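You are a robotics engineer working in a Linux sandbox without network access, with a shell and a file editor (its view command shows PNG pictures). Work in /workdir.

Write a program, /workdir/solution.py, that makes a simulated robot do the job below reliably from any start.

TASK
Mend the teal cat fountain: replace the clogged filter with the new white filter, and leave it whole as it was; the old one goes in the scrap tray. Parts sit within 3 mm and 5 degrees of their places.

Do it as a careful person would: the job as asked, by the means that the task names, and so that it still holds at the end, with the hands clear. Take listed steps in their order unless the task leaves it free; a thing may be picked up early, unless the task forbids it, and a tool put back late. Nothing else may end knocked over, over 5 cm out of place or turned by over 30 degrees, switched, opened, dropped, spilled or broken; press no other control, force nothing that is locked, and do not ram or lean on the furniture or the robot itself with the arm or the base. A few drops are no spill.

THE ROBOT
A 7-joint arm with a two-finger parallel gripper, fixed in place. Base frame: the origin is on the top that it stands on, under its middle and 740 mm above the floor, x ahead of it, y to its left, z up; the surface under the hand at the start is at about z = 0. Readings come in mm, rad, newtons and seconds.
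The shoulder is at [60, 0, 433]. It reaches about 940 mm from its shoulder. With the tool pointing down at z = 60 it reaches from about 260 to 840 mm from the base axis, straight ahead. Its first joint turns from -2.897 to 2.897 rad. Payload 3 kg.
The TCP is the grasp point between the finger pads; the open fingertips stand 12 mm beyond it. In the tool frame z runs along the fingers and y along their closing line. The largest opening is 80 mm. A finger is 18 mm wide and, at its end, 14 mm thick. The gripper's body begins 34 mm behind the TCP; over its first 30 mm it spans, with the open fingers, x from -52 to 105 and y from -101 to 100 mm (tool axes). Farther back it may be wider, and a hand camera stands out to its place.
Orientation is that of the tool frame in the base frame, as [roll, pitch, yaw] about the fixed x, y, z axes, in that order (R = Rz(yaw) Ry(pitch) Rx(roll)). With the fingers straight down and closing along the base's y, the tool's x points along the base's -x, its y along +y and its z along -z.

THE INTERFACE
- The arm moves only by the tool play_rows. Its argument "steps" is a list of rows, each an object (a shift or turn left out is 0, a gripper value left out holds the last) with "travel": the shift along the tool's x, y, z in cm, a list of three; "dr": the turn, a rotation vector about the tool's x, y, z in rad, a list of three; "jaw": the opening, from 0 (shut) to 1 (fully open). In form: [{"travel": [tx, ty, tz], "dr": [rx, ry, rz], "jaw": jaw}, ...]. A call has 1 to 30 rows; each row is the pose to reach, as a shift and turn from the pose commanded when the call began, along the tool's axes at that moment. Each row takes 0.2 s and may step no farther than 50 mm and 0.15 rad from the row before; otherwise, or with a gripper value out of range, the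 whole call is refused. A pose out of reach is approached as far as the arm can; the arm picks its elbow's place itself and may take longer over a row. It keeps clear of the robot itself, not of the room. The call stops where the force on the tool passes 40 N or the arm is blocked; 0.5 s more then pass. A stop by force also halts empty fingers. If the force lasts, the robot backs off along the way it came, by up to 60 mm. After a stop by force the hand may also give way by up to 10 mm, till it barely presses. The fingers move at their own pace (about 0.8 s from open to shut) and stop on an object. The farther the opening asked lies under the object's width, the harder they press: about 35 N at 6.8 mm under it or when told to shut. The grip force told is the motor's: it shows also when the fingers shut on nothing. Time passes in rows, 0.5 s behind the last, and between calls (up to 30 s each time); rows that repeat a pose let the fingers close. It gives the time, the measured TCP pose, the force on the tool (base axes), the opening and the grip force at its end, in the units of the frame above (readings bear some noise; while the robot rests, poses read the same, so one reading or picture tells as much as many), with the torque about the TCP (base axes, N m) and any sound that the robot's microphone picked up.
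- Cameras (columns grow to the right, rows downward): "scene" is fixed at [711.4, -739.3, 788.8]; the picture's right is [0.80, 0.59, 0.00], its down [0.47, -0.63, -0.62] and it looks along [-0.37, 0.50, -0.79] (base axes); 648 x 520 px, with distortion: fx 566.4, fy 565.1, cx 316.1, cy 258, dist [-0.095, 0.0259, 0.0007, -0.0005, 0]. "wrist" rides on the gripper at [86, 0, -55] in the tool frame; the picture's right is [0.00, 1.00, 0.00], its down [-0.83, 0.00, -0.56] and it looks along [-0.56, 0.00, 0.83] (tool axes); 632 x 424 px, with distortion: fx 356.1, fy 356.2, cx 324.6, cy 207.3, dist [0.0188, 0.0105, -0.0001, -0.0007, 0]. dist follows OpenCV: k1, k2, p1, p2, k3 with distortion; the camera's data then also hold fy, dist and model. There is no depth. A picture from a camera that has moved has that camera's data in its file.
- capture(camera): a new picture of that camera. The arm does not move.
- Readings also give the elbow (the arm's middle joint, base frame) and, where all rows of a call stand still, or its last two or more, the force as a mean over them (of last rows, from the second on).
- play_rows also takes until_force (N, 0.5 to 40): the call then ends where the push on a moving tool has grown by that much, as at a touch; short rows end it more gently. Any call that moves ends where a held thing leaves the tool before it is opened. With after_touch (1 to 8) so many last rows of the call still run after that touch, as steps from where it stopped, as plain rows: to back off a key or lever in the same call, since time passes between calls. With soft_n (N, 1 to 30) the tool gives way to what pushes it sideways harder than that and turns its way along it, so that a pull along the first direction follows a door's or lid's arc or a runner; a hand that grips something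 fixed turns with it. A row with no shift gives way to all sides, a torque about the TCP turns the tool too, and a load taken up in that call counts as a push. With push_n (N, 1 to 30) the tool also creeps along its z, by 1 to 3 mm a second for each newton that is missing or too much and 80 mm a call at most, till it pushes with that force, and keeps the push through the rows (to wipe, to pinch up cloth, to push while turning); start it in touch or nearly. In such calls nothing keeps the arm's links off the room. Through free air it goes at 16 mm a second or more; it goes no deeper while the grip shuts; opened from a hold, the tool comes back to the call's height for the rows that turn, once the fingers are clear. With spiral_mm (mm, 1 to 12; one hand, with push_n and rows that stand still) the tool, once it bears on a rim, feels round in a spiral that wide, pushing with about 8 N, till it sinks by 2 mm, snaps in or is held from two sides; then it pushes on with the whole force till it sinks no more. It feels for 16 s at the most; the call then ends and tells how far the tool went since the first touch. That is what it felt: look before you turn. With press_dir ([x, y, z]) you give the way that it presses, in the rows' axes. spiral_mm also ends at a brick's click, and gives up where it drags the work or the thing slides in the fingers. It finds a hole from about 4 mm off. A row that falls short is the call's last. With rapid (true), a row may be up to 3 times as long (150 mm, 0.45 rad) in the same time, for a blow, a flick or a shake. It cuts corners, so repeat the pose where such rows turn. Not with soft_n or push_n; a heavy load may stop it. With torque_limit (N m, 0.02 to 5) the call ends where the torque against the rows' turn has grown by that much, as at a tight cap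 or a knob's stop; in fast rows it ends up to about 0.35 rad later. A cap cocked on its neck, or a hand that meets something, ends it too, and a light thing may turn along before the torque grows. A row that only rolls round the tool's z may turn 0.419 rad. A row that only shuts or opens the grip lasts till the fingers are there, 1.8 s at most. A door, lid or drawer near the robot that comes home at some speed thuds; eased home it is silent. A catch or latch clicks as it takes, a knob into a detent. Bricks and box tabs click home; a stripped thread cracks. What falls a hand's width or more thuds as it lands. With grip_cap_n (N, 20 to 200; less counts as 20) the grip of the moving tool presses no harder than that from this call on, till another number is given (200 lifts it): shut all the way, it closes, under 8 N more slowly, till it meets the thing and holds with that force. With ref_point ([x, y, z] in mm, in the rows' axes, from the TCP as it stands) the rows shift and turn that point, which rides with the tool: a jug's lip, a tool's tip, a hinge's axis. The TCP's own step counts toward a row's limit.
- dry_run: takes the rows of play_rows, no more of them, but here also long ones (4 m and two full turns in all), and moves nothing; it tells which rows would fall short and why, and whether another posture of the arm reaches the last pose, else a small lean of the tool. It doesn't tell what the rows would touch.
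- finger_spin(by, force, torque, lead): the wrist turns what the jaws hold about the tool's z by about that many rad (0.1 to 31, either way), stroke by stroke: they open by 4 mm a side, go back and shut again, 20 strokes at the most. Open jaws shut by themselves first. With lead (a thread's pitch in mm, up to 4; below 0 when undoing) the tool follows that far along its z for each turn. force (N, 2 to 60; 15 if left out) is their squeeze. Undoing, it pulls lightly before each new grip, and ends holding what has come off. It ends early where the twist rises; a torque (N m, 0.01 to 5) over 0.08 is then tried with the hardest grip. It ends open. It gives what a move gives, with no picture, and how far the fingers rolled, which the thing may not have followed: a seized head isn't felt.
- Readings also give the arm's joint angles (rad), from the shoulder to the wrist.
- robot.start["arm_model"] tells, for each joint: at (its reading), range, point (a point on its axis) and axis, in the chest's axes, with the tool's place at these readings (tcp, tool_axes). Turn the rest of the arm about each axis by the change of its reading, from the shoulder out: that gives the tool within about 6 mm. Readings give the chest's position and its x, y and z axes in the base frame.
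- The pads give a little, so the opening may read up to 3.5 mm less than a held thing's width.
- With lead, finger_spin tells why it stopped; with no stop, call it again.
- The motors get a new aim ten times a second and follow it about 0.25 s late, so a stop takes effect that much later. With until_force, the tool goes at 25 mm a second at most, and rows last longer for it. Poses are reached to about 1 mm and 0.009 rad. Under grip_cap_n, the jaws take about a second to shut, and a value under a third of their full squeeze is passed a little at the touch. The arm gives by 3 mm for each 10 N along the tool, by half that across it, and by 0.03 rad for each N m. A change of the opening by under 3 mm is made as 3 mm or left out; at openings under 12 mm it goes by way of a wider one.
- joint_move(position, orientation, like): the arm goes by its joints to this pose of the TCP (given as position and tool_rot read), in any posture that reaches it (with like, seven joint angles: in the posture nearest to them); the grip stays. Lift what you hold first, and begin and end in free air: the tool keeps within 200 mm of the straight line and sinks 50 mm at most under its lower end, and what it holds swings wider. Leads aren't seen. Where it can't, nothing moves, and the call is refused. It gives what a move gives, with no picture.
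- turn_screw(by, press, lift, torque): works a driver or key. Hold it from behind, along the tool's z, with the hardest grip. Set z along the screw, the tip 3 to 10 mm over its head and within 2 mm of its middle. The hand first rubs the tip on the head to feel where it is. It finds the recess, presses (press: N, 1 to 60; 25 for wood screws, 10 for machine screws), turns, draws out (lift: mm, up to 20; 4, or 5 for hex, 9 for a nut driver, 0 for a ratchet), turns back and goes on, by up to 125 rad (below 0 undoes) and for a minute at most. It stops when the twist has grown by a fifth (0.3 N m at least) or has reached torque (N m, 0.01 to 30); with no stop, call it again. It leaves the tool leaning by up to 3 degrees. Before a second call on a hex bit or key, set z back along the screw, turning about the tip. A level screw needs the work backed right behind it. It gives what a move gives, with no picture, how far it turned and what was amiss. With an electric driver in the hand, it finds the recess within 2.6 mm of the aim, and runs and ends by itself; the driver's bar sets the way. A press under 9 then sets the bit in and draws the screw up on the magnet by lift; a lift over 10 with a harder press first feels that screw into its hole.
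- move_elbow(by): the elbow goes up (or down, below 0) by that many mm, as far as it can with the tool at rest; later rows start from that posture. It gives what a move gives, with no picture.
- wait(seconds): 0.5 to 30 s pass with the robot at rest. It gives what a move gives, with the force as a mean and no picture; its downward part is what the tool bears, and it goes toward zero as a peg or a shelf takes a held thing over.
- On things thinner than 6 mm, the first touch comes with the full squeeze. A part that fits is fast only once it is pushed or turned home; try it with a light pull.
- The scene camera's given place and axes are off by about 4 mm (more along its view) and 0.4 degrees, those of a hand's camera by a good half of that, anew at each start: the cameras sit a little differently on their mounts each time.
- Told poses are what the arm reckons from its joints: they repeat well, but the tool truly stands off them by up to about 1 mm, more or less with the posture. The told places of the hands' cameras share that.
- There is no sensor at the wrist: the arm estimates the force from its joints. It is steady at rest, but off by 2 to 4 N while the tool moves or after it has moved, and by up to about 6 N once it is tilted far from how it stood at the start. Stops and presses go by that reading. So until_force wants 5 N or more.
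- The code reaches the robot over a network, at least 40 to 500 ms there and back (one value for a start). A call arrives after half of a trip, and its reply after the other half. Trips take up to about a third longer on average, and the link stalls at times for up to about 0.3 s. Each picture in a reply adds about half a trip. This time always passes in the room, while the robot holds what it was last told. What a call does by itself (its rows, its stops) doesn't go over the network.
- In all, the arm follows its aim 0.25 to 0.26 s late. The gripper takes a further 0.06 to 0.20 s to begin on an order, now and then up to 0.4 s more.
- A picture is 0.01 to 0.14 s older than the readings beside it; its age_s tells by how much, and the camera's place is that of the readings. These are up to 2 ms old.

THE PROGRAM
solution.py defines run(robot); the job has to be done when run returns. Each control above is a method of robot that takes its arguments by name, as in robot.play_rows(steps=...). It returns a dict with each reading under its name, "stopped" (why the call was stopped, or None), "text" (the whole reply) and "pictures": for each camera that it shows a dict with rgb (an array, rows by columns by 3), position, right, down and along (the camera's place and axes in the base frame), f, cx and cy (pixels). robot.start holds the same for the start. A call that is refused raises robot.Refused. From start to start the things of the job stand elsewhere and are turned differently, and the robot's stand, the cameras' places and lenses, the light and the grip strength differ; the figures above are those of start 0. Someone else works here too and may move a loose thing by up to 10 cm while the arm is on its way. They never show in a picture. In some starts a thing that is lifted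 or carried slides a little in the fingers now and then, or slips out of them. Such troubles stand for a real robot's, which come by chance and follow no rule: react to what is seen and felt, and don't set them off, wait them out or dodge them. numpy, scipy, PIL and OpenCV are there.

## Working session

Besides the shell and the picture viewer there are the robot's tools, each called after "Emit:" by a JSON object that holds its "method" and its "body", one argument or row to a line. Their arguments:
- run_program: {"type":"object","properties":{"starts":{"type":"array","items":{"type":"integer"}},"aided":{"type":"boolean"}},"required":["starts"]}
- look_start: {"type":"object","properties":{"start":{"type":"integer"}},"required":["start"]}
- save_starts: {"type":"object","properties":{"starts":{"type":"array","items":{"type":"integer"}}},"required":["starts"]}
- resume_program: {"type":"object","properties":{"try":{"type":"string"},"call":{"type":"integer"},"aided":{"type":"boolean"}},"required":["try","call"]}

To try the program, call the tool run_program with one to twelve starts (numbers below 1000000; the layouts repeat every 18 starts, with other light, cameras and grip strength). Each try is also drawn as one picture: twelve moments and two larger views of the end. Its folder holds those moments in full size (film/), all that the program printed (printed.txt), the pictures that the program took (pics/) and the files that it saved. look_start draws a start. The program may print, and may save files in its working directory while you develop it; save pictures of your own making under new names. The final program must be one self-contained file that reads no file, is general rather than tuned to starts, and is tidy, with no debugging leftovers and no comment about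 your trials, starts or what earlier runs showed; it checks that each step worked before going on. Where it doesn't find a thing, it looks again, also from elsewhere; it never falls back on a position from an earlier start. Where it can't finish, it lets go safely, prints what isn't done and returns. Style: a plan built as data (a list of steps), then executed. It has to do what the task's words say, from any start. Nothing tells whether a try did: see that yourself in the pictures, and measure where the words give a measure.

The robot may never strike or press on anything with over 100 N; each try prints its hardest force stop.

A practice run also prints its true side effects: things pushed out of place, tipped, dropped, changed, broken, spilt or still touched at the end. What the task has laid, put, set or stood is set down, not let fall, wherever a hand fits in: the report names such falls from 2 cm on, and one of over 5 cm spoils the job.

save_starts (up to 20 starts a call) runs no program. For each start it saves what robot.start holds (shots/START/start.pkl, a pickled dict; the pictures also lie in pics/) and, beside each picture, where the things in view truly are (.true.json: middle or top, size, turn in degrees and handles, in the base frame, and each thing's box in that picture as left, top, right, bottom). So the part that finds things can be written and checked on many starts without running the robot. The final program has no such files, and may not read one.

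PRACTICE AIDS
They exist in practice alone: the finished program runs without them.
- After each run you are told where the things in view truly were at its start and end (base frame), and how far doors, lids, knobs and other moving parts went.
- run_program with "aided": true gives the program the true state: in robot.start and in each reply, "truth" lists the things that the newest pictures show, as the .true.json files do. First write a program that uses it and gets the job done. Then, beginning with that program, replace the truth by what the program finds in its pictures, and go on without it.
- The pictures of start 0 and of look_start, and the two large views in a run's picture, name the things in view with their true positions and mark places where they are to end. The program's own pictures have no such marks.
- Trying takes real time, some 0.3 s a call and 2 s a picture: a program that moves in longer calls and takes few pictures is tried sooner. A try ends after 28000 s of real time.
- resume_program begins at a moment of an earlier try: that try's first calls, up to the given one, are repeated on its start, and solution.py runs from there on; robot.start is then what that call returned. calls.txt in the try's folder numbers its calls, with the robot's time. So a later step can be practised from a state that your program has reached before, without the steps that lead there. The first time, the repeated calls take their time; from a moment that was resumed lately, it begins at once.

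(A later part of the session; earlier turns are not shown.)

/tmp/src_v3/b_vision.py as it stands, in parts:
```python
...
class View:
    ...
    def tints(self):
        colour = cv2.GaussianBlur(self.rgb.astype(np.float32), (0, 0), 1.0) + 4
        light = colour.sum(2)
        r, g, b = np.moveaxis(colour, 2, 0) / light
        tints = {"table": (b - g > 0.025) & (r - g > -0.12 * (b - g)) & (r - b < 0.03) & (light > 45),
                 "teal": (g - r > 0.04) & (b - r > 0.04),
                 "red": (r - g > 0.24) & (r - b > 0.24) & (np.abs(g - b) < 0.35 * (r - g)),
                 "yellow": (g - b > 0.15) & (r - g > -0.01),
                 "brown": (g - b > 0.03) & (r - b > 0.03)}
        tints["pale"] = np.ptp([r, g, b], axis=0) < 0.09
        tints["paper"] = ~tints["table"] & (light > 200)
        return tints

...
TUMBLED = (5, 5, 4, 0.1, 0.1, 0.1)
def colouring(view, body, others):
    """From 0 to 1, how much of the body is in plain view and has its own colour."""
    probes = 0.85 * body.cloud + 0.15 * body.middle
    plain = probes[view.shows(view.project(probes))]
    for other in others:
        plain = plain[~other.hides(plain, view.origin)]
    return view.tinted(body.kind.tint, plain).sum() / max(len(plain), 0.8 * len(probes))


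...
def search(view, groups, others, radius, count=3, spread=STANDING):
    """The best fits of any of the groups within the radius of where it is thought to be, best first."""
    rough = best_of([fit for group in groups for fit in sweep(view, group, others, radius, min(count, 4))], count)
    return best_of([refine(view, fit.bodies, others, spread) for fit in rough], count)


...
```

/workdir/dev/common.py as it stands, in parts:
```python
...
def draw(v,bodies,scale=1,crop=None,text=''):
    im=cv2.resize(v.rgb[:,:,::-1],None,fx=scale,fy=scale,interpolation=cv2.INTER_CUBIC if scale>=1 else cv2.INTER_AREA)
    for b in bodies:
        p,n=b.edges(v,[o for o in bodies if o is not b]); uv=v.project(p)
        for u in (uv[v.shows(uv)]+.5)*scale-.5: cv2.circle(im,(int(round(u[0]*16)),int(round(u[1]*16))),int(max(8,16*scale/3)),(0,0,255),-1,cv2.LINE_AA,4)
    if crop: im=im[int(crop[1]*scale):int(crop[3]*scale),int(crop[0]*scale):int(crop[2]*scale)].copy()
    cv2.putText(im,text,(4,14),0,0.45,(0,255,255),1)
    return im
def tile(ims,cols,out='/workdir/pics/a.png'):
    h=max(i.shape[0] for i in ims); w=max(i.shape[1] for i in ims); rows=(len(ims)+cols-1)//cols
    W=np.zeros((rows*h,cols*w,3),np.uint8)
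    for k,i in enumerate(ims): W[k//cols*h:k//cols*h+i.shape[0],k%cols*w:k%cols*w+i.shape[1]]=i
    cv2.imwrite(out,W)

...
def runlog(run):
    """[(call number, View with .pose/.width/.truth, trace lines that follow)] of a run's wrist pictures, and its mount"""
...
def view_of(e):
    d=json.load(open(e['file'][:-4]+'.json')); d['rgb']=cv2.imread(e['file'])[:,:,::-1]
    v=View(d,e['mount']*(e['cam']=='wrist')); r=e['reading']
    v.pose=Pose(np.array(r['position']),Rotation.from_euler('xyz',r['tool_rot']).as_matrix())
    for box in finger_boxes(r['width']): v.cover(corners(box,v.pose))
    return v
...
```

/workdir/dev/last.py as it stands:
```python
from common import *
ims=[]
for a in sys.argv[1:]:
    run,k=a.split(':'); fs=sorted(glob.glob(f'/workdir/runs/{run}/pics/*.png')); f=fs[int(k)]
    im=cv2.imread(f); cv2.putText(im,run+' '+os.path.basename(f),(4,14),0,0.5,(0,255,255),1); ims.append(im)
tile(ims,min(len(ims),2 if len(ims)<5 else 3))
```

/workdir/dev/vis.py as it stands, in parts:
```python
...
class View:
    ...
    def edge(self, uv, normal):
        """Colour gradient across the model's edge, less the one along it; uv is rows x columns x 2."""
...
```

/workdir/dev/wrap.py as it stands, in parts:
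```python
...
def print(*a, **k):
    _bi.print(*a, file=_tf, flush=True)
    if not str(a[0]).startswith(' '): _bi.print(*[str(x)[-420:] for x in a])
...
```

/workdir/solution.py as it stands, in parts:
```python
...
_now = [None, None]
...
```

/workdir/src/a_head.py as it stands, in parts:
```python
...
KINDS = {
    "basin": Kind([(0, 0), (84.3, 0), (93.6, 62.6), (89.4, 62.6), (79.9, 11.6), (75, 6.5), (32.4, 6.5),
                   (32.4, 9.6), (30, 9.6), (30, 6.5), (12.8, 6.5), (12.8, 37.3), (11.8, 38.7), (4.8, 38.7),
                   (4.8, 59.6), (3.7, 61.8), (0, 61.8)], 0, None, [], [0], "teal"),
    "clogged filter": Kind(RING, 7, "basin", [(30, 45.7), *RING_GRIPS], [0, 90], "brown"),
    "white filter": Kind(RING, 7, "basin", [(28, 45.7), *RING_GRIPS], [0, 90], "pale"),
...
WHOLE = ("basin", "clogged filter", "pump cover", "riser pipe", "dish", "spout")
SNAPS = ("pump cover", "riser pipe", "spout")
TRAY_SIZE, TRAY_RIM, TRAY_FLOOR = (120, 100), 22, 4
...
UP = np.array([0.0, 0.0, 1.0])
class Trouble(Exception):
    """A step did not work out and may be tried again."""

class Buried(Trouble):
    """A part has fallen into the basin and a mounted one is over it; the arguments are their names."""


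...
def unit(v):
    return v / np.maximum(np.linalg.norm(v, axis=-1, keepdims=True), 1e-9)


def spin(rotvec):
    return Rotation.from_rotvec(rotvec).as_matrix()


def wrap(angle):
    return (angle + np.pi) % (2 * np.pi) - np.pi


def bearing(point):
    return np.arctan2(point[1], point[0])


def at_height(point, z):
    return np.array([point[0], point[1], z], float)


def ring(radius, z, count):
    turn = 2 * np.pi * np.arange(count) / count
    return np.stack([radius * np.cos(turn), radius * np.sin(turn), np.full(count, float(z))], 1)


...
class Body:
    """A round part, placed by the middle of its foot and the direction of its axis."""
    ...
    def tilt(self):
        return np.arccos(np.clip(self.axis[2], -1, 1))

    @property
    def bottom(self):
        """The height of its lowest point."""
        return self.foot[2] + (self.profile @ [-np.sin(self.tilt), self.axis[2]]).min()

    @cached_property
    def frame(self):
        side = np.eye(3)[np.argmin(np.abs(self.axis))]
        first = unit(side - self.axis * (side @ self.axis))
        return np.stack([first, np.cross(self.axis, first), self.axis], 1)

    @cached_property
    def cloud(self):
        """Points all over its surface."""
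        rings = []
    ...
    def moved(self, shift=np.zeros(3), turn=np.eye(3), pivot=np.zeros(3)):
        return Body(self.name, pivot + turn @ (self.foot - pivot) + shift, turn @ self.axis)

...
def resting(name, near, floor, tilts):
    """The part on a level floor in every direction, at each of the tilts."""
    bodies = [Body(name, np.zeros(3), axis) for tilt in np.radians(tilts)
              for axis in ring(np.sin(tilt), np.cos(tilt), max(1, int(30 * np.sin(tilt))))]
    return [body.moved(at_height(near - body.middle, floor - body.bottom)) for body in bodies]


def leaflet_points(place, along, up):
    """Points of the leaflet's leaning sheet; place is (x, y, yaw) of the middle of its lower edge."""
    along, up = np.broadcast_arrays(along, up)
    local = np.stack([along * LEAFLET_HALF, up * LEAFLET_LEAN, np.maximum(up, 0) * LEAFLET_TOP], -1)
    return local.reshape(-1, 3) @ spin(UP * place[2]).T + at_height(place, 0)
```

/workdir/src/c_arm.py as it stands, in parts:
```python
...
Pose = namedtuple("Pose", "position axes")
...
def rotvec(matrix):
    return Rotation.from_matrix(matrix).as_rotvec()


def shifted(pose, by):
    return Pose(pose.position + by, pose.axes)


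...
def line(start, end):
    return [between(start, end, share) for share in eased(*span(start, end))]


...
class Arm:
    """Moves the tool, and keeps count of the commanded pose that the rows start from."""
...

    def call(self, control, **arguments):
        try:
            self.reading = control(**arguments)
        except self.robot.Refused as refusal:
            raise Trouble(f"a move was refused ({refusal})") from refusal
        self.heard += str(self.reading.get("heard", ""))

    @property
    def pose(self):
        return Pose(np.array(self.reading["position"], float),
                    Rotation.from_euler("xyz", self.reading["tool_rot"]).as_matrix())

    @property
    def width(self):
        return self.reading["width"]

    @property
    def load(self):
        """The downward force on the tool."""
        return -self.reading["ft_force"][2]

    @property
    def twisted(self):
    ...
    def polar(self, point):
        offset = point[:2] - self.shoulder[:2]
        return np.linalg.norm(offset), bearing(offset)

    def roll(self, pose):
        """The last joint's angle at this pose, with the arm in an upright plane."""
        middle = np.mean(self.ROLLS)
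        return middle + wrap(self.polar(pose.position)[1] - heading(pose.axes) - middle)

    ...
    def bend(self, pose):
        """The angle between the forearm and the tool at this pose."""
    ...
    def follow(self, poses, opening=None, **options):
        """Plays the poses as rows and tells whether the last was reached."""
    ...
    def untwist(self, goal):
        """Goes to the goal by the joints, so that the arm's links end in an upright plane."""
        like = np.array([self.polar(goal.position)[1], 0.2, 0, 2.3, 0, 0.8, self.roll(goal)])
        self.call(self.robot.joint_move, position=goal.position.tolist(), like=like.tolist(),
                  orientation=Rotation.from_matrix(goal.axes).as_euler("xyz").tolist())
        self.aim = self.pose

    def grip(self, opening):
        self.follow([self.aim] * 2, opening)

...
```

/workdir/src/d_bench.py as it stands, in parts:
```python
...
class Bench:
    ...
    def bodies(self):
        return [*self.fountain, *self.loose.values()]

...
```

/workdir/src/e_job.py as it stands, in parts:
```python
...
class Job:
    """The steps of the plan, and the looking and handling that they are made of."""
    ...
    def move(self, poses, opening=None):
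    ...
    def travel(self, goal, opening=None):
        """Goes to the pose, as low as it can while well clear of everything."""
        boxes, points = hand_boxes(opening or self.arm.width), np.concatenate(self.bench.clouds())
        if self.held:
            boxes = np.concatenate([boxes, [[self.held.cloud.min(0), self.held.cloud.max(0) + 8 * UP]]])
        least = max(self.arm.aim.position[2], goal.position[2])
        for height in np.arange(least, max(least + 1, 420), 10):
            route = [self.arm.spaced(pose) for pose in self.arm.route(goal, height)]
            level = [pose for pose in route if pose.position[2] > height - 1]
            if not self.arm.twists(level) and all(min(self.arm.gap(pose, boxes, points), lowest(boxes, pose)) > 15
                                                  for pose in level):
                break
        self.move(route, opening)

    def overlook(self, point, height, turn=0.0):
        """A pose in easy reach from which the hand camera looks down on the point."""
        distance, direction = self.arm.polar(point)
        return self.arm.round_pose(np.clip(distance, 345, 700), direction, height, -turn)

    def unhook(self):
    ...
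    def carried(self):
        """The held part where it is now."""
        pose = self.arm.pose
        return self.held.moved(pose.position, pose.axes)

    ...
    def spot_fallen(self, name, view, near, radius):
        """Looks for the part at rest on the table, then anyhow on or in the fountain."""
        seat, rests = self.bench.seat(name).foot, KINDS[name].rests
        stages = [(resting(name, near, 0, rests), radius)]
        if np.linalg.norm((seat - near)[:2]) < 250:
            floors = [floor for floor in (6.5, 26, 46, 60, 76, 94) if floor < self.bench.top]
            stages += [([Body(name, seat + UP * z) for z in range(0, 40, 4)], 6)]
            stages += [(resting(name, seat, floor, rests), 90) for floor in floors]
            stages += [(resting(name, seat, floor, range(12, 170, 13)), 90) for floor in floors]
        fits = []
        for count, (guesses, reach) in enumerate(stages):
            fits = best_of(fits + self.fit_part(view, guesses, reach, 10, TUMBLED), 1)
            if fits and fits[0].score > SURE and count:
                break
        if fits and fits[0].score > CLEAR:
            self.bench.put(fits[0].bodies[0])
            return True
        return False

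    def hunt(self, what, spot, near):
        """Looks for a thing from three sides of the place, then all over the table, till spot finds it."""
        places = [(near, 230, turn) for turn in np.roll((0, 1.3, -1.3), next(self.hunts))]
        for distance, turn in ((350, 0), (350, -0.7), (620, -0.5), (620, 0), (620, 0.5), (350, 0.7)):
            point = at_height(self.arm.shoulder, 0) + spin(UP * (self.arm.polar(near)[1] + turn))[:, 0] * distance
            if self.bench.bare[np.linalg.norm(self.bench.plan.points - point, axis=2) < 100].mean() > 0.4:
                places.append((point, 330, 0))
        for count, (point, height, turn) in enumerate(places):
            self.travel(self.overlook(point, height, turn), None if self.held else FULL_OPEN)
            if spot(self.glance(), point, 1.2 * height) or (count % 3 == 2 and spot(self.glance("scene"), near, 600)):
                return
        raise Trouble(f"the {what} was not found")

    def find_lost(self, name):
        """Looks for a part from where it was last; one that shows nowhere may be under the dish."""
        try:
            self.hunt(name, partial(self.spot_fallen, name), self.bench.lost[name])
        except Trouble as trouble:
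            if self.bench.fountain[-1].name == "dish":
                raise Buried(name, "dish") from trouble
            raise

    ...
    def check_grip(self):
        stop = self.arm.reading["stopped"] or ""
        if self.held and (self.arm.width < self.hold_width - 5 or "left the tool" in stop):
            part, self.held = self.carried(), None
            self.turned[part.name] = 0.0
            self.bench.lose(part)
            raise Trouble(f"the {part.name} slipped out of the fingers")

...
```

```bash
cd /workdir && cut -c1-230 runs/033_start27/trace.txt | grep -v '^    ' | head -60; cat dev/jumps.py; python - <<'E'
import pickle
d=pickle.load(open('shots/0/start.pkl','rb'))
print(d['arm_model'])
E
```

```text
 CWD /workdir/runs/033_start27 [0]
 STEP find the fountain
  #1 t2  n2  p [484.8, -127.9, 353.0] rot [-3.14, 0.0, -3.14] q [ 0.4 -0.3 -0.7  2.5 -0.2  0.8 -0.1] F [0.  0.  0.1] w 80.1  
 STEP calibrate the hand camera
  #2 t10  n22  p [404.9, -0.1, 185.7] rot [3.14, 0.0, -1.95] q [ 0.8  0.  -0.8  2.9  0.1  0.2 -1.3] F [-1.3 -1.7 -1.9] w 80.1  
  #3 pic wrist
  #4 t15  n19  p [404.8, 0.2, 185.2] rot [3.14, -0.0, -3.14] q [ 0.7  0.  -0.6  2.9  0.1  0.2 -0.1] F [ 1.8 -2.2 -0.7] w 80.1  
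  #5 pic wrist
  #6 t19  n19  p [404.9, -0.6, 184.8] rot [3.14, 0.0, 1.94] q [ 0.6  0.  -0.6  2.9  0.1  0.2  1.2] F [ 0.2 -2.1  1.2] w 80.1  
  #7 pic wrist
 STEP find the tray and the white filter
  #8 pic scene
 STEP take off the spout
  #9 t37  n20  p [356.5, -0.7, 161.1] rot [3.14, 0.0, -3.14] q [ 0.8  0.1 -0.7  3.   0.5  0.1 -0.4] F [-1.1 -1.5 -1. ] w 54.9  
  #10 pic wrist
  #11 t41  n12 {'until_force': 6} p [353.1, -1.5, 110.4] rot [-3.14, 0.0, -3.14] q [ 0.2  0.4  0.1  2.8  1.4 -0.  -1.1] F [ 2.  -0.1 -0.6] w 54.9  
  #12 t42  n2  p [352.9, -1.4, 110.3] rot [-3.14, 0.0, -3.14] q [ 0.2  0.4  0.1  2.8  1.4 -0.  -1.1] F [ 2.  -0.1 -0.5] w 33.9  
  #13 t44  n2  p [352.8, -1.4, 110.3] rot [-3.14, 0.0, -3.14] q [ 0.2  0.4  0.1  2.8  1.4 -0.  -1.1] F [ 2.6  0.1 -0.6] w 30.9  
  #14 t45  n2  p [352.9, -1.4, 110.3] rot [3.14, 0.0, -3.14] q [ 0.2  0.4  0.1  2.8  1.4 -0.  -1.1] F [ 1.7  0.  -0.6] w 30.6  
  #15 t47  n6  p [352.7, -1.0, 117.9] rot [3.14, 0.0, -3.14] q [ 0.2  0.3  0.   2.8  1.3 -0.  -1. ] F [ 1.8 -0.3 -0.6] w 30.6  {'heard': 'pop'}
  #16 t52  n19  p [503.6, -180.8, 39.0] rot [-3.14, 0.02, 3.14] q [-0.   0.7 -0.2  2.3  0.8  0.2 -1. ] F [-0.1 -2.6 -0.7] w 30.6  
  #17 pic wrist
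  #18 t56  n13 {'until_force': 6} p [503.1, -180.1, 13.6] rot [3.14, 0.0, 3.14] q [-0.1  0.8 -0.2  2.2  0.9  0.2 -1. ] F [ 0.3 -1.6  0.1] w 30.6 stopped in row 13: touch 
  #19 t58  n2  p [503.1, -180.1, 13.5] rot [3.14, 0.0, 3.14] q [-0.1  0.8 -0.2  2.2  0.9  0.2 -1. ] F [ 0.3 -1.9 -0.6] w 44.7  
  #20 t59  n3  p [502.2, -180.1, 63.7] rot [3.14, 0.0, 3.14] q [ 0.   0.7 -0.3  2.3  0.8  0.2 -1. ] F [ 0.9 -2.3 -0.2] w 44.7  
  #21 pic wrist
 STEP take off the dish
  #22 t63  n15  p [351.7, -1.5, 140.9] rot [-3.14, -0.0, 3.14] q [ 0.4  0.2 -0.2  2.9  0.9  0.  -0.6] F [ 1.4 -3.8 -0.7] w 56.7  
  #23 pic wrist
  #24 t67  n11 {'until_force': 6} p [351.7, -1.4, 91.2] rot [-3.14, 0.0, 3.14] q [ 0.1  0.5  0.2  2.7  1.8 -0.1 -1.6] F [ 1.6 -0.7  1.1] w 56.7  
  #25 t68  n2  p [351.5, -1.4, 91.1] rot [-3.14, -0.0, 3.14] q [ 0.1  0.5  0.2  2.7  1.8 -0.1 -1.6] F [ 1.7 -0.9  1.1] w 35.7  
  #26 t70  n2  p [351.5, -1.4, 91.0] rot [-3.14, -0.0, 3.14] q [ 0.1  0.5  0.2  2.7  1.8 -0.1 -1.6] F [ 1.5 -0.8  1.1] w 32.7  
  #27 t71  n2  p [351.5, -1.4, 91.0] rot [-3.14, -0.0, 3.14] q [ 0.1  0.5  0.2  2.7  1.8 -0.1 -1.6] F [ 1.7 -0.9  1.2] w 32.7  
  #28 t73  n6  p [352.1, -2.0, 98.8] rot [-3.14, 0.0, 3.14] q [-0.1  0.4  0.3  2.7  1.7 -0.1 -1.5] F [ 0.2 -0.8 -1.8] w 32.7  
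  #29 t75  n5  p [357.2, -4.0, 148.8] rot [-3.14, -0.0, -3.14] q [-0.7  0.5  0.9  2.6  2.  -0.4 -1.9] F [ 0.2 -1.4 -0.9] w 32.7  
DROP 5 [358.1  -4.1 132.9] fountain [352.4  -1.4   0. ]
  #30 t77  n2  p [357.2, -4.0, 148.8] rot [-3.14, -0.0, -3.14] q [-0.7  0.5  0.9  2.6  2.  -0.4 -1.9] F [ 0.2 -1.4  0. ] w 44.7  
  #31 t78  n3  p [357.2, -4.0, 148.8] rot [-3.14, -0.0, -3.14] q [-0.7  0.5  0.9  2.6  2.  -0.4 -1.9] F [ 0.3 -1.3  0. ] w 44.7  
  #32 t80  n7  p [404.5, -1.7, 230.0] rot [3.14, 0.0, 3.14] q [-0.5  0.3  0.6  2.3  2.9 -0.6 -2.8] F [ 0.4 -2.6 -3. ] w 79.8  
  #33 pic wrist
  #34 t83  n16  p [403.6, -1.6, 228.7] rot [-3.14, 0.01, -2.24] q [-0.6  0.3  0.7  2.4  2.8 -0.6 -3.7] F [ 1.  -0.4 -0.7] w 79.8  {'out of reach, approached as far as the arm can': 'row 10 (row 10: joint 6, 7 at its end (1 is at t
  #35 t84  n6  p [403.1, -1.4, 227.1] rot [-3.13, 0.01, -2.15] q [-0.7  0.3  0.8  2.4  2.7 -0.6 -3.7] F [ 1.6 -0.5  0.1] w 79.8  {'out of reach, approached as far as the arm can': 'row 2 (row 2: joint 6, 7 at its end (1 is at the 
While trying to take off the dish: the arm did not get there (out of reach).
  #36 t85  n19  p [402.8, -1.2, 229.9] rot [-3.13, 0.02, -2.15] q [-0.7  0.3  0.8  2.4  2.7 -0.6 -3.7] F [ 1.7 -1.   0.6] w 79.8  {'out of reach, approached as far as the arm can': 'row 1 (row 1: joint 6, 7 at its end (1 is at the
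  #37 t91 joint_move n0  p [404.8, -1.6, 340.1] rot [-3.14, -0.0, 3.14] q [-0.  -0.5  0.   2.8  0.   0.8 -0. ] F [ 0.9 -0.3 -0.2] w 79.8  
Traceback (most recent call last):
  File "solution.py", line 1547, in run
  File "solution.py", line 1486, in run
  File "solution.py", line 1583, in carry_out
  File "solution.py", line 1469, in carry_out
  File "solution.py", line 1538, in action
  File "solution.py", line 1382, in set_aside
  File "solution.py", line 1220, in take
  File "solution.py", line 1191, in pick
  File "solution.py", line 1167, in approach
  File "solution.py", line 1088, in find_lost
KeyError: 'dish'

import sys,re
for run in sys.argv[1:]:
    print('==',run)
    L=[re.sub(r' F \[.*?\]','',l)[:175] for l in open(f'/workdir/runs/{run}/trace.txt') if ' q [' in l]
    Q=[[float(x) for x in re.search(r' q \[([^\]]*)\]',l).group(1).split()] for l in L]
    show=set()
    for i in range(1,len(L)):
        if (max(abs(Q[i][4]),abs(Q[i][2]))>1.15 and max(abs(Q[i][4]-Q[i-1][4]),abs(Q[i][2]-Q[i-1][2]))>0.3) or 'joint_move' in L[i] or 'out of reach' in L[i]: show|={i-1,i}
    for i in sorted(show): print(L[i].rstrip())
{'at': [-0.78069, -0.03438, -0.00262, 2.43159, -0.00035, 0.74421, -0.78278], 'range': [[-2.86234, 2.86234], [-1.72788, 1.72788], [-2.86234, 2.86234], [0.10472, 3.03687], [-2.86234, 2.86234], [-0.57596, 3.12414], [-3.64774, 2.07694]], 'point': [[60.0, 0.0, 0.0], [60.0, 0.0, 0.0], [52.3, 7.6, 315.8], [110.7, -50.5, 318.7], [338.1, -276.9, 92.2], [338.1, -276.9, 92.2], [400.5, -339.0, -14.8]], 'axis': [[0.0, 0.0, 1.0], [0.7037, 0.7105, 0.0], [-0.0244, 0.0242, 0.9994], [0.7055, 0.7087, 0.0001], [0.4802, -0.478, -0.7355], [0.7053, 0.7089, -0.0002], [0.0, -0.0003, -1.0]], 'slides': [False, False, False, False, False, False, False], 'tcp': [400.5, -339.0, -114.8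], 'tool_axes': [[-1.0, 0.0001, 0.0], [0.0001, 1.0, -0.0003], [0.0, -0.0003, -1.0]]}
```

```bash
cd /workdir && cat > dev/e6.py <<'E'
from common import *
from scipy.optimize import least_squares
def fk(M,chest,q):
    R=np.eye(3); t=np.zeros(3)
    for p,a,d in zip(M['point'],M['axis'],np.array(q)-M['at']):
        p=np.array(p); S=spin(unit(np.array(a))*d)
        t=t+R@(p-S@p); R=R@S
    return Pose(chest+t+R@M['tcp'], R@np.array(M['tool_axes']).T)
class R_: pass
rows=[]
for r in sorted(glob.glob('/workdir/runs/022_*')+glob.glob('/workdir/runs/032_*')+glob.glob('/workdir/runs/033_*')):
    log=pickle.load(open(r+'/log.pkl','rb')); rb=R_(); rb.start=log[0][2]; arm=Arm(rb); M=rb.start['arm_model']; ch=np.array(rb.start['chest position'])
    n=0; out=[]
    for i,(c,kw,o) in enumerate(log[:-2]):
        if c=='play_rows' and log[i+1][0]=='capture' and 'until_force' in log[i+2][1]:
            arm.reading=o; q=np.array(o['joint angles']); b=arm.bend(arm.pose)
            q2=log[i+2][2]['joint angles']
            if max(abs(q[2]),abs(q[4]))>0.4 and b<0.3:
                P=fk(M,ch,q); like=np.array([arm.polar(P.position)[1],0.2,0,2.3,0,0.8,arm.roll(P)])
                def res(x):
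                    F=fk(M,ch,x); return np.r_[F.position-P.position,300*rotvec(F.axes@P.axes.T),1*x[2],1*x[4]]
                g=least_squares(res,like).x
                dev=np.array([fk(M,ch,q+s*(g-q)).position-P.position for s in np.linspace(0,1,11)])
                out.append('b%.2f q3 %.1f q5 %.1f>%.1f dev %.0f dz %.0f'%(b,q[2],q[4],q2[4],np.linalg.norm(dev,axis=1).max(),dev[:,2].min()))
            n+=1
    print(r.split('/')[-1],n,len(out),' | '.join(out[:4]))
E
PYTHONPATH=$PYTHONPATH:dev python dev/e6.py
```

```text
022_start0 20 1 b0.18 q3 0.3 q5 -0.7>-0.8 dev 6 dz -4
022_start1 20 2 b0.17 q3 0.1 q5 -0.4>-0.4 dev 1 dz -1 | b0.05 q3 0.1 q5 -0.5>-0.5 dev 2 dz -0
022_start10 20 9 b0.23 q3 -0.4 q5 0.4>0.6 dev 3 dz -3 | b0.17 q3 -0.3 q5 0.5>0.7 dev 3 dz -2 | b0.16 q3 -0.3 q5 0.5>0.7 dev 3 dz -2 | b-0.06 q3 0.1 q5 0.5>0.5 dev 3 dz -0
022_start15 20 6 b-0.05 q3 -0.0 q5 -0.6>-0.6 dev 3 dz -0 | b0.08 q3 0.1 q5 -0.6>-0.7 dev 3 dz -1 | b-0.20 q3 -0.6 q5 -1.3>-1.1 dev 25 dz -3 | b-0.04 q3 -0.0 q5 -0.6>-0.6 dev 3 dz -0
022_start16 21 2 b-0.07 q3 -0.1 q5 -0.5>-0.5 dev 3 dz -0 | b0.25 q3 0.2 q5 -0.4>-0.4 dev 2 dz -2
022_start17 20 2 b-0.07 q3 -0.1 q5 -0.5>-0.5 dev 2 dz -0 | b-0.03 q3 -0.0 q5 -0.5>-0.5 dev 2 dz -0
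022_start2 20 13 b-0.08 q3 -0.1 q5 -0.8>-0.7 dev 7 dz -0 | b0.14 q3 0.3 q5 -0.5>-0.6 dev 2 dz -2 | b0.14 q3 0.3 q5 -0.5>-0.6 dev 2 dz -1 | b0.04 q3 0.1 q5 -0.7>-0.7 dev 3 dz -1
022_start3 20 6 b-0.11 q3 -0.1 q5 -0.7>-0.7 dev 6 dz -0 | b0.29 q3 0.3 q5 -0.6>-0.6 dev 5 dz -4 | b0.29 q3 0.3 q5 -0.6>-0.6 dev 7 dz -5 | b-0.00 q3 0.0 q5 -0.6>-0.6 dev 3 dz -0
022_start5 20 0 
022_start6 22 0 
022_start7 10 1 b0.15 q3 0.2 q5 -0.5>-0.5 dev 2 dz -1
022_start8 20 0 
032_start21 24 5 b-0.00 q3 0.0 q5 -0.7>-0.7 dev 4 dz -0 | b0.28 q3 0.3 q5 -0.5>-0.6 dev 4 dz -3 | b0.29 q3 0.3 q5 -0.5>-0.6 dev 5 dz -4 | b0.01 q3 0.0 q5 -0.5>-0.5 dev 2 dz -0
032_start24 24 9 b0.19 q3 0.2 q5 -0.5>-0.6 dev 3 dz -2 | b0.16 q3 0.2 q5 -0.6>-0.6 dev 3 dz -2 | b0.20 q3 0.3 q5 -0.7>-0.8 dev 6 dz -5 | b0.10 q3 0.3 q5 -0.8>-0.9 dev 5 dz -3
032_start25 26 7 b0.23 q3 0.2 q5 -0.4>-0.5 dev 2 dz -2 | b0.10 q3 -0.2 q5 -0.8>-0.8 dev 7 dz -6 | b0.11 q3 0.5 q5 -0.2>-0.2 dev 0 dz -0 | b-0.04 q3 -0.0 q5 -0.7>-0.6 dev 4 dz -0
032_start27 22 8 b0.08 q3 -0.7 q5 0.5>1.4 dev 2 dz -2 | b0.09 q3 -0.2 q5 0.8>0.9 dev 7 dz -3 | b-0.01 q3 -0.2 q5 0.9>1.8 dev 7 dz -1 | b-0.03 q3 -0.1 q5 0.9>1.9 dev 8 dz -0
032_start37 11 4 b-0.19 q3 -0.2 q5 -0.5>-0.4 dev 3 dz -0 | b0.08 q3 0.1 q5 1.1>1.2 dev 37 dz -20 | b-0.24 q3 -0.2 q5 1.7>1.8 dev 78 dz -37 | b-0.19 q3 0.0 q5 2.0>2.0 dev 73 dz -4
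032_start38 24 7 b-0.12 q3 -0.1 q5 -0.6>-0.5 dev 4 dz -0 | b0.00 q3 0.0 q5 -0.5>-0.5 dev 2 dz -0 | b0.11 q3 0.1 q5 -0.6>-0.6 dev 3 dz -1 | b0.02 q3 0.0 q5 -0.5>-0.5 dev 2 dz -0
032_start39 3 1 b-0.01 q3 0.1 q5 -0.8>-0.8 dev 6 dz -0
032_start40 22 2 b0.06 q3 2.2 q5 0.2>0.2 dev 184 dz -20 | b0.18 q3 2.6 q5 1.2>1.4 dev 357 dz -0
032_start41 24 7 b-0.30 q3 -0.8 q5 1.7>1.9 dev 34 dz -0 | b0.27 q3 -0.8 q5 1.2>1.3 dev 55 dz -35 | b0.23 q3 -0.7 q5 1.2>1.3 dev 54 dz -32 | b-0.00 q3 -0.6 q5 1.4>1.6 dev 32 dz -13
032_start42 24 3 b0.09 q3 0.1 q5 -0.4>-0.4 dev 1 dz -0 | b0.13 q3 0.2 q5 -0.4>-0.5 dev 1 dz -1 | b0.06 q3 0.1 q5 -0.4>-0.4 dev 1 dz -0
032_start43 26 6 b0.16 q3 0.2 q5 -0.6>-0.6 dev 3 dz -2 | b-0.05 q3 -0.0 q5 -0.7>-0.7 dev 6 dz -0 | b0.02 q3 0.0 q5 -0.4>-0.4 dev 1 dz -0 | b0.14 q3 0.2 q5 -0.6>-0.7 dev 3 dz -2
032_start45 22 9 b0.07 q3 0.4 q5 -0.3>-0.8 dev 0 dz -0 | b0.10 q3 0.1 q5 -0.5>-0.5 dev 2 dz -1 | b-0.01 q3 0.0 q5 -0.6>-0.6 dev 3 dz -0 | b-0.03 q3 -0.0 q5 -0.6>-0.7 dev 3 dz -0
033_start10 3 2 b0.23 q3 -0.4 q5 0.4>0.6 dev 4 dz -3 | b0.17 q3 -0.3 q5 0.5>0.7 dev 3 dz -2
033_start11 3 0 
033_start12 3 0 
033_start13 3 0 
033_start2 3 2 b-0.07 q3 -0.0 q5 -0.7>-0.7 dev 6 dz -0 | b0.16 q3 0.3 q5 -0.5>-0.6 dev 2 dz -2
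033_start27 3 3 b0.07 q3 -0.7 q5 0.5>1.4 dev 2 dz -2 | b0.08 q3 -0.2 q5 0.8>0.9 dev 7 dz -3 | b-0.01 q3 -0.2 q5 0.9>1.8 dev 7 dz -0
033_start3 3 1 b-0.03 q3 0.0 q5 -0.6>-0.6 dev 4 dz -0
033_start4 3 2 b0.01 q3 0.0 q5 -0.5>-0.5 dev 2 dz -0 | b0.15 q3 0.2 q5 -0.4>-0.5 dev 1 dz -1
033_start5 3 0 
033_start6 3 0 
033_start8 3 0 
033_start9 3 3 b0.08 q3 -0.4 q5 0.3>0.7 dev 0 dz -0 | b0.09 q3 -0.1 q5 0.6>0.6 dev 2 dz -1 | b-0.01 q3 -0.0 q5 0.6>0.7 dev 3 dz -0
```

```bash
cd /workdir && cat > dev/e7.py <<'E'
from common import *
for s in (27,9,2,3,4,5,6,8,10,11,12,13):
    L=runlog(f'033_start{s}')
    e=L[-1]; T={t['name']:t for x in L[-4:] for t in (x['truth'] or [])}
    d=[t for n,t in T.items() if 'dish' in n]; b=[t for n,t in T.items() if 'basin' in n or 'fountain' in n]
    print(s,[x['cam'] for x in L[-4:]],d, b[0]['centre'])
E
PYTHONPATH=$PYTHONPATH:dev python dev/e7.py; PYTHONPATH=$PYTHONPATH:dev python dev/last.py 033_start9:-4 033_start2:-4 033_start3:-4 033_start4:-4 033_start6:-4 033_start8:-4
```

```text
27 ['wrist', 'wrist', 'wrist', 'wrist'] [{'name': 'drinking dish', 'centre': [369.0, -1.0, 104.0], 'size': [129.0, 129.0, 20.0], 'yaw': 76.0, 'tilt': 71, 'foot_top_z': [15.0, 194.0]}] [352.0, -1.0, 32.0]
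9 ['wrist', 'wrist', 'wrist', 'scene'] [{'name': 'drinking dish', 'centre': [383.0, 0.0, 68.0], 'size': [129.0, 129.0, 20.0], 'yaw': 81.0, 'tilt': 71, 'foot_top_z': [-20.0, 157.0]}] [352.0, -1.0, 32.0]
2 ['wrist', 'wrist', 'wrist', 'scene'] [{'name': 'drinking dish', 'centre': [258.0, 359.0, 67.0], 'size': [129.0, 129.0, 20.0], 'yaw': -166.0, 'tilt': 67, 'foot_top_z': [-20.0, 153.0]}] [274.0, 327.0, 32.0]
3 ['wrist', 'wrist', 'wrist', 'scene'] [{'name': 'drinking dish', 'centre': [175.0, 539.0, 65.0], 'size': [129.0, 129.0, 20.0], 'yaw': 165.0, 'tilt': 66, 'foot_top_z': [-16.0, 146.0]}] [143.0, 520.0, 32.0]
4 ['wrist', 'wrist', 'wrist', 'scene'] [{'name': 'drinking dish', 'centre': [212.0, 385.0, 63.0], 'size': [129.0, 129.0, 20.0], 'yaw': 158.0, 'tilt': 62, 'foot_top_z': [-13.0, 140.0]}] [237.0, 351.0, 32.0]
5 ['wrist', 'wrist', 'wrist', 'scene'] [{'name': 'drinking dish', 'centre': [448.0, 162.0, 64.0], 'size': [129.0, 129.0, 20.0], 'yaw': 107.0, 'tilt': 62, 'foot_top_z': [-20.0, 149.0]}] [423.0, 129.0, 32.0]
6 ['wrist', 'wrist', 'wrist', 'scene'] [{'name': 'drinking dish', 'centre': [307.0, 353.0, 99.0], 'size': [129.0, 129.0, 20.0], 'yaw': 40.0, 'tilt': 35, 'foot_top_z': [50.0, 149.0]}] [285.0, 325.0, 32.0]
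8 ['wrist', 'wrist', 'wrist', 'scene'] [{'name': 'drinking dish', 'centre': [473.0, 14.0, 99.0], 'size': [129.0, 129.0, 20.0], 'yaw': 40.0, 'tilt': 28, 'foot_top_z': [50.0, 148.0]}] [435.0, 39.0, 32.0]
10 ['wrist', 'wrist', 'wrist', 'scene'] [{'name': 'drinking dish', 'centre': [188.0, 356.0, 73.0], 'size': [129.0, 129.0, 20.0], 'yaw': -6.0, 'tilt': 0, 'foot_top_z': [63.0, 83.0]}] [266.0, 347.0, 32.0]
11 ['wrist', 'wrist', 'wrist', 'scene'] [{'name': 'drinking dish', 'centre': [321.0, 376.0, 73.0], 'size': [129.0, 129.0, 20.0], 'yaw': 65.0, 'tilt': 0, 'foot_top_z': [63.0, 83.0]}] [296.0, 450.0, 32.0]
12 ['wrist', 'wrist', 'wrist', 'scene'] [{'name': 'drinking dish', 'centre': [531.0, 74.0, 73.0], 'size': [129.0, 129.0, 20.0], 'yaw': -36.0, 'tilt': 0, 'foot_top_z': [63.0, 83.0]}] [453.0, 86.0, 32.0]
13 ['wrist', 'wrist', 'wrist', 'scene'] [{'name': 'drinking dish', 'centre': [368.0, 240.0, 41.0], 'size': [129.0, 129.0, 20.0], 'yaw': 22.0, 'tilt': 34, 'foot_top_z': [-15.0, 97.0]}] [293.0, 363.0, 32.0]
```

View /workdir/pics/a.png

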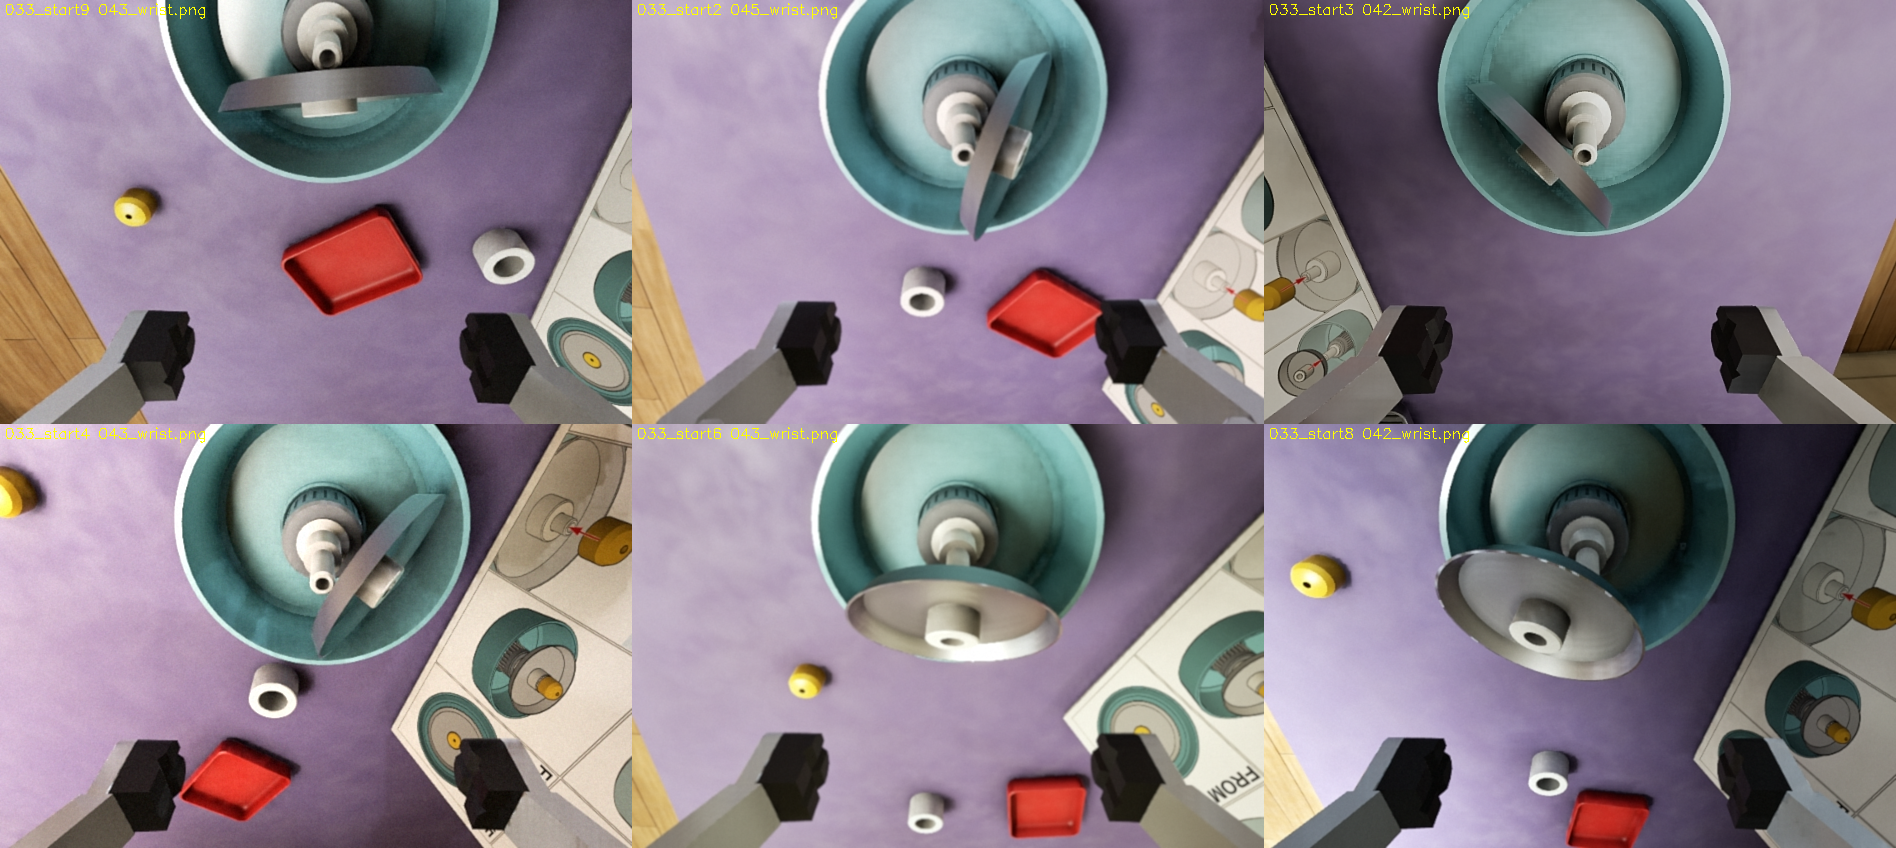

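```bash
cd /workdir && cat > dev/e8.py <<'E'
from common import *
import functools
LODGED=[(31,68,71),(37,65,66),(42,63,62),(36,99,35),(45,99,28),(17,104,71),(144,41,34),(78,73,0)]
def lodged(name,centre):
    out=[]
    for (r,z,tilt),d in product(LODGED,ring(1,0,45)):
        axis=d*np.sin(np.radians(tilt))+UP*np.cos(np.radians(tilt))
        b=Body(name,np.zeros(3),axis); out.append(b.moved(at_height(centre+r*d,z)-b.middle))
    return out
KINDS['dish']=KINDS['dish']._replace(tint='metal')
ims=[]
for s in (27,9,2,3,4,5,6,8,10,11,12,13):
    L=runlog(f'033_start{s}')
    T={t['name']:t for x in L[-4:] for t in (x['truth'] or [])}
    d=T['drinking dish']; b=[t for n,t in T.items() if 'basin' in n or 'fountain' in n][0]
    c=at_height(b['centre'],0)
    F=[Body(n,c+UP*KINDS[n].seat) for n in WHOLE[:4]]
    for e in (L[-4:] if s!=27 else L[-1:]):
        v=view_of(e); v.tints['metal']=v.tints['pale']|v.tints['teal']
        t=time.time()
        f=search(v,[[g] for g in lodged('dish',c)],F,6,10,TUMBLED)
        if not f: print(s,'none'); continue
        B=f[0].bodies[0]
        print(s,e['cam'],'err',B.middle-d['centre'],'tilt %.0f/%d'%(np.degrees(B.tilt),d['tilt']),'az %.0f'%np.degrees(wrap(bearing(B.axis)-bearing(B.middle-c))),'col %.2f'%colouring(v,B,F),[round(x.score,2) for x in f[:5]],'%.1fs'%(time.time()-t))
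        if e is L[-4] or s==27: ims.append(draw(v,[B],0.75,text=str(s)))
tile(ims,4)
E
PYTHONPATH=$PYTHONPATH:dev python dev/e8.py
```

```text
27 wrist err [-0.95 -0.13  3.75] tilt 71/71 az 3 col 1.00 [0.6, 0.51, 0.35, 0.35, 0.34] 1.5s
9 wrist err [-5.21 21.08 30.48] tilt 35/71 az -2 col 0.98 [0.24, 0.22, 0.22, 0.22, 0.22] 1.5s
9 wrist err [ 1.24  0.5  -0.27] tilt 71/71 az 2 col 1.00 [0.45, 0.31, 0.28, 0.26, 0.23] 1.5s
9 wrist err [1.2  0.2  2.25] tilt 71/71 az 3 col 1.00 [0.55, 0.51, 0.38, 0.35, 0.3] 1.6s
9 scene err [ 8.91 -9.04 -2.53] tilt 62/71 az 8 col 1.00 [0.45, 0.44, 0.44, 0.43, 0.42] 1.3s
2 wrist err [-6.8  -8.39  6.41] tilt 67/67 az 1 col 0.99 [0.35, 0.3, 0.28, 0.28, 0.27] 1.6s
2 wrist err [-0.01 -5.64  6.48] tilt 67/67 az 13 col 1.00 [0.58, 0.54, 0.44, 0.4, 0.35] 1.6s
2 wrist err [-0.78  0.05 -0.48] tilt 67/67 az 15 col 0.98 [0.62, 0.31, 0.3, 0.28, 0.25] 1.6s
2 scene err [-7.78 -9.09 -3.26] tilt 65/67 az -3 col 1.00 [0.48, 0.48, 0.45, 0.37, 0.35] 1.2s
3 wrist err [-0.38 -2.34  2.85] tilt 67/66 az 2 col 1.00 [0.61, 0.61, 0.6, 0.58, 0.34] 1.5s
3 wrist err [ 0.8   0.49 -0.36] tilt 65/66 az -1 col 0.95 [0.69, 0.68, 0.61, 0.51, 0.51] 1.5s
3 wrist err [-1.97  1.8   4.67] tilt 64/66 az -5 col 1.00 [0.66, 0.65, 0.65, 0.64, 0.63] 1.4s
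3 scene err [-7.53  0.84  0.81] tilt 63/66 az -1 col 1.00 [0.37, 0.36, 0.31, 0.3, 0.29] 1.2s
4 wrist err [ 0.09 -0.62  5.7 ] tilt 62/62 az -2 col 0.98 [0.48, 0.3, 0.29, 0.29, 0.28] 1.4s
4 wrist err [ 2.02 -2.19  7.08] tilt 62/62 az -2 col 1.00 [0.49, 0.49, 0.47, 0.47, 0.29] 1.4s
4 wrist err [-0.17  1.09  0.61] tilt 62/62 az -2 col 0.96 [0.65, 0.65, 0.57, 0.44, 0.43] 1.4s
4 scene err [-2.29  3.61  4.29] tilt 62/62 az -2 col 1.00 [0.51, 0.51, 0.37, 0.37, 0.31] 1.2s
5 wrist err [-2.68 -4.31  8.2 ] tilt 63/62 az -1 col 1.00 [0.61, 0.6, 0.59, 0.49, 0.48] 1.5s
5 wrist err [ 1.4  -4.95  5.09] tilt 63/62 az 4 col 1.00 [0.49, 0.48, 0.48, 0.32, 0.26] 1.5s
5 wrist err [-0.61 -0.29  1.27] tilt 62/62 az -2 col 1.00 [0.62, 0.47, 0.38, 0.38, 0.34] 1.6s
5 scene err [-15.97  -0.1    2.99] tilt 67/62 az -11 col 1.00 [0.39, 0.37, 0.35, 0.35, 0.33] 1.2s
6 wrist err [0.53 0.05 0.22] tilt 35/35 az -3 col 0.95 [0.59, 0.59, 0.59, 0.59, 0.58] 1.5s
6 wrist err [ 0.42 -0.1  -0.13] tilt 35/35 az -3 col 0.98 [0.68, 0.67, 0.65, 0.55, 0.51] 1.5s
6 wrist err [0.39 0.   0.48] tilt 35/35 az -4 col 0.97 [0.63, 0.63, 0.6, 0.58, 0.57] 1.5s
6 scene err [-7.67  3.42 -0.81] tilt 36/35 az -18 col 1.00 [0.54, 0.52, 0.32, 0.31, 0.31] 1.2s
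8 wrist err [-0.4  -0.96  0.16] tilt 28/28 az 6 col 1.00 [0.64, 0.64, 0.64, 0.63, 0.6] 1.5s
8 wrist err [-0.33 -1.06 -0.1 ] tilt 28/28 az 6 col 0.95 [0.68, 0.68, 0.66, 0.49, 0.46] 1.5s
8 wrist err [-0.06 -0.91 -0.04] tilt 28/28 az 6 col 0.99 [0.67, 0.67, 0.67, 0.67, 0.67] 1.5s
8 scene err [-11.75   4.72   4.1 ] tilt 31/28 az 9 col 1.00 [0.77, 0.76, 0.76, 0.75, 0.74] 1.2s
10 wrist err [-0.21  0.12  0.52] tilt 0/0 az 121 col 0.75 [0.74, 0.73, 0.73, 0.71, 0.66] 1.6s
10 wrist err [-0.44  0.31  0.12] tilt 0/0 az 52 col 0.74 [0.7, 0.7, 0.7, 0.69, 0.63] 1.5s
10 wrist err [-0.38 -0.22 -0.25] tilt 0/0 az -49 col 0.41 [0.81, 0.8, 0.8, 0.19, 0.18] 1.5s
10 scene err [-5.64  1.68  4.84] tilt 1/0 az -155 col 1.00 [0.75, 0.74, 0.35, 0.35, 0.3] 1.2s
11 wrist err [ 1.66 -0.5   0.35] tilt 0/0 az 81 col 0.80 [0.75, 0.75, 0.75, 0.75, 0.75] 1.4s
11 wrist err [ 1.31 -0.3   0.22] tilt 1/0 az -131 col 0.58 [0.74, 0.74, 0.74, 0.44, 0.41] 1.4s
11 wrist err [ 1.15 -0.33  0.22] tilt 0/0 az -43 col 1.00 [0.78, 0.77, 0.74, 0.67, 0.63] 1.4s
11 scene err [-6.83  2.7  -2.48] tilt 0/0 az 41 col 1.00 [0.72, 0.72, 0.71, 0.37, 0.35] 1.2s
12 wrist err [-1.24 -0.01  0.34] tilt 0/0 az 8 col 0.99 [0.71, 0.71, 0.71, 0.69, 0.46] 1.4s
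12 wrist err [-0.53  0.19  0.5 ] tilt 0/0 az -86 col 0.99 [0.73, 0.72, 0.52, 0.5, 0.32] 1.4s
12 wrist err [-1.06  0.21  0.13] tilt 0/0 az -16 col 0.97 [0.77, 0.77, 0.73, 0.61, 0.49] 1.4s
12 scene err [-11.48 -10.89   2.84] tilt 1/0 az 4 col 1.00 [0.73, 0.35, 0.34, 0.34, 0.33] 1.1s
13 wrist err [ 1.82  0.02 -3.04] tilt 34/34 az 7 col 0.62 [0.54, 0.21, 0.2, 0.2, 0.19] 1.4s
13 wrist err [-42.99 109.43  58.38] tilt 36/34 az 1 col 1.00 [0.2, 0.19, 0.19, 0.18, 0.18] 1.4s
13 wrist err [ 0.29 -0.38 -0.45] tilt 34/34 az 8 col 0.89 [0.66, 0.65, 0.28, 0.25, 0.24] 1.3s
13 scene err [-1.78 -6.61 -4.86] tilt 35/34 az 12 col 0.99 [0.79, 0.78, 0.43, 0.4, 0.31] 1.1s
```

```bash
cd /workdir && rm -rf /tmp/src_v4 && cp -r src /tmp/src_v4 && python - <<'E'
import re
def sub(f,a,b,n=1):
    s=open(f).read(); assert s.count(a)>=1,(f,a); open(f,'w').write(s.replace(a,b) if n==0 else s.replace(a,b,n))
A,B,C,E='src/a_head.py','src/b_vision.py','src/c_arm.py','src/e_job.py'
sub(A,'''SNAPS = (''','''# How the dish can lean on the riser pipe or the basin: its middle's distance from their axis and height, its tilt.
LEANING = [(17, 104, 71), (31, 68, 71), (37, 65, 66), (42, 63, 62), (48, 60, 56), (28, 98, 42), (36, 99, 35),
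           (45, 99, 28), (54, 95, 24), (128, 50, 46), (136, 45, 40), (144, 41, 34), (152, 38, 29)]
SNAPS = (''')
sub(A,'''class Buried(Trouble):''','''class Missing(Trouble):
    """A thing shows in none of the pictures."""


class Buried(Trouble):''')
sub(A,'''    @cached_property
    def frame(self):''','''    @property
    def tint(self):
        """Its colour class; the steel dish mirrors the basin when it stands on edge."""
        return "mirror" if self.name == "dish" and self.tilt > 0.9 else self.kind.tint

    @cached_property
    def frame(self):''')
sub(A,'''def leaflet_points(''','''def leaning_dishes(centre):
    """The dish leaning on every side of the fountain at the centre."""
    dishes = []
    for (distance, height, tilt), outward in product(LEANING, ring(1, 0, 45)):
        dish = Body("dish", centre, at_height(np.tan(np.radians(tilt)) * outward, 1))
        dishes.append(dish.moved(at_height(centre + distance * outward, height) - dish.middle))
    return dishes


def leaflet_points(''')
sub(B,'.kind.tint','.tint',0)
sub(B,'''        tints["paper"]''','''        tints["mirror"] = tints["pale"] | tints["teal"]
        tints["paper"]''')
sub(E,'''            stages += [(resting(name, seat, floor, range(12, 170, 13)), 90) for floor in floors]
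''','''            if name == "dish":
                stages += [(leaning_dishes(seat), 6)]
            else:
                stages += [(resting(name, seat, floor, range(12, 170, 13)), 90) for floor in floors]
''')
sub(E,'raise Trouble(f"the {what} was not found")','raise Missing(f"the {what} was not found")')
sub(E,'''        except Trouble as trouble:
            if self.bench.fountain[-1].name == "dish":
                raise Buried(name, "dish") from trouble''','''        except Missing as missing:
            if self.bench.fountain[-1].name == "dish":
                raise Buried(name, "dish") from missing''')
sub(E,'''                break
        self.move(route, opening)
''','''                break
        self.move(route, opening)
        if self.arm.skewed:
            with suppress(Trouble):
                self.arm.untwist(self.arm.aim)
            self.check_grip()
''')
sub(C,'''    @property
    def hooked(self):''','''    @property
    def skewed(self):
        """Whether the arm has rolled enough to twist further, with an upright tool in line with the forearm."""
        rolled = np.abs(self.reading["joint angles"])[[2, 4]].sum()
        return rolled > 0.75 and not self.twisted and self.bend(self.aim) < 0.15 and self.aim.axes[2, 2] < -0.99

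    @property
    def hooked(self):''')
E
cat > dev/x7.py <<'E'

# ---- a part dropped at a set offset from the fountain's axis
import os as _os, sys as _sys
_move = Job.move
def _dropping(self, poses, opening=None):
    if _case and self.held and _now[1] == _case[0] and _sys._getframe(1).f_code.co_name == 'travel':
        c = self.bench.fountain[0].foot; r = _case[1]
        top = max(p.position[2] for p in poses)
        off = lambda p: np.linalg.norm((p.position - c)[:2])
        if _case[0].startswith('take'):
            d = unit(at_height(poses[-1].position - c, 0))
            up = Pose(at_height(self.arm.aim.position, top), self.arm.aim.axes)
            _move(self, line(self.arm.aim, up) + line(up, shifted(up, d * r)))
        elif off(poses[-1]) < 30:
            d = unit(at_height(poses[0].position - c, 0))
            _move(self, poses); _move(self, line(self.arm.aim, shifted(self.arm.aim, d * r)))
        else:
            return _move(self, poses, opening)
        print('DROP', _case, self.carried().foot, 'fountain', c); _case.clear()
        self.arm.grip(min(80, self.arm.width + 12)); self.arm.follow([self.arm.aim] * 3); self.arm.grip(0)
        self.arm.reading = dict(self.arm.reading, stopped='the held thing left the tool')
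        self.check_grip()
    return _move(self, poses, opening)
Job.move = _dropping
_case = []
_run2 = run
def run(robot):
    _case[:] = _CASES[int(_os.getcwd().split('start')[-1])]
    _run2(robot)
E
./build.sh dev x7.py && cat >> solution.py <<'E'
_CASES = {27: ('take off the dish', 5), 9: ('fit the dish', 10), 0: ('take off the dish', 12), 7: ('take off the dish', 18), 3: ('fit the dish', 24), 15: ('take off the dish', 32), 10: ('take off the dish', 45), 2: ('fit the dish', 62), 13: ('take off the dish', 100), 4: ('take off the spout', 8), 5: ('fit the spout', 25), 6: ('take off the spout', 70)}
E
python -c "compile(open('/workdir/solution.py').read(),'s','exec')"
```

```text
1614 solution.py
```

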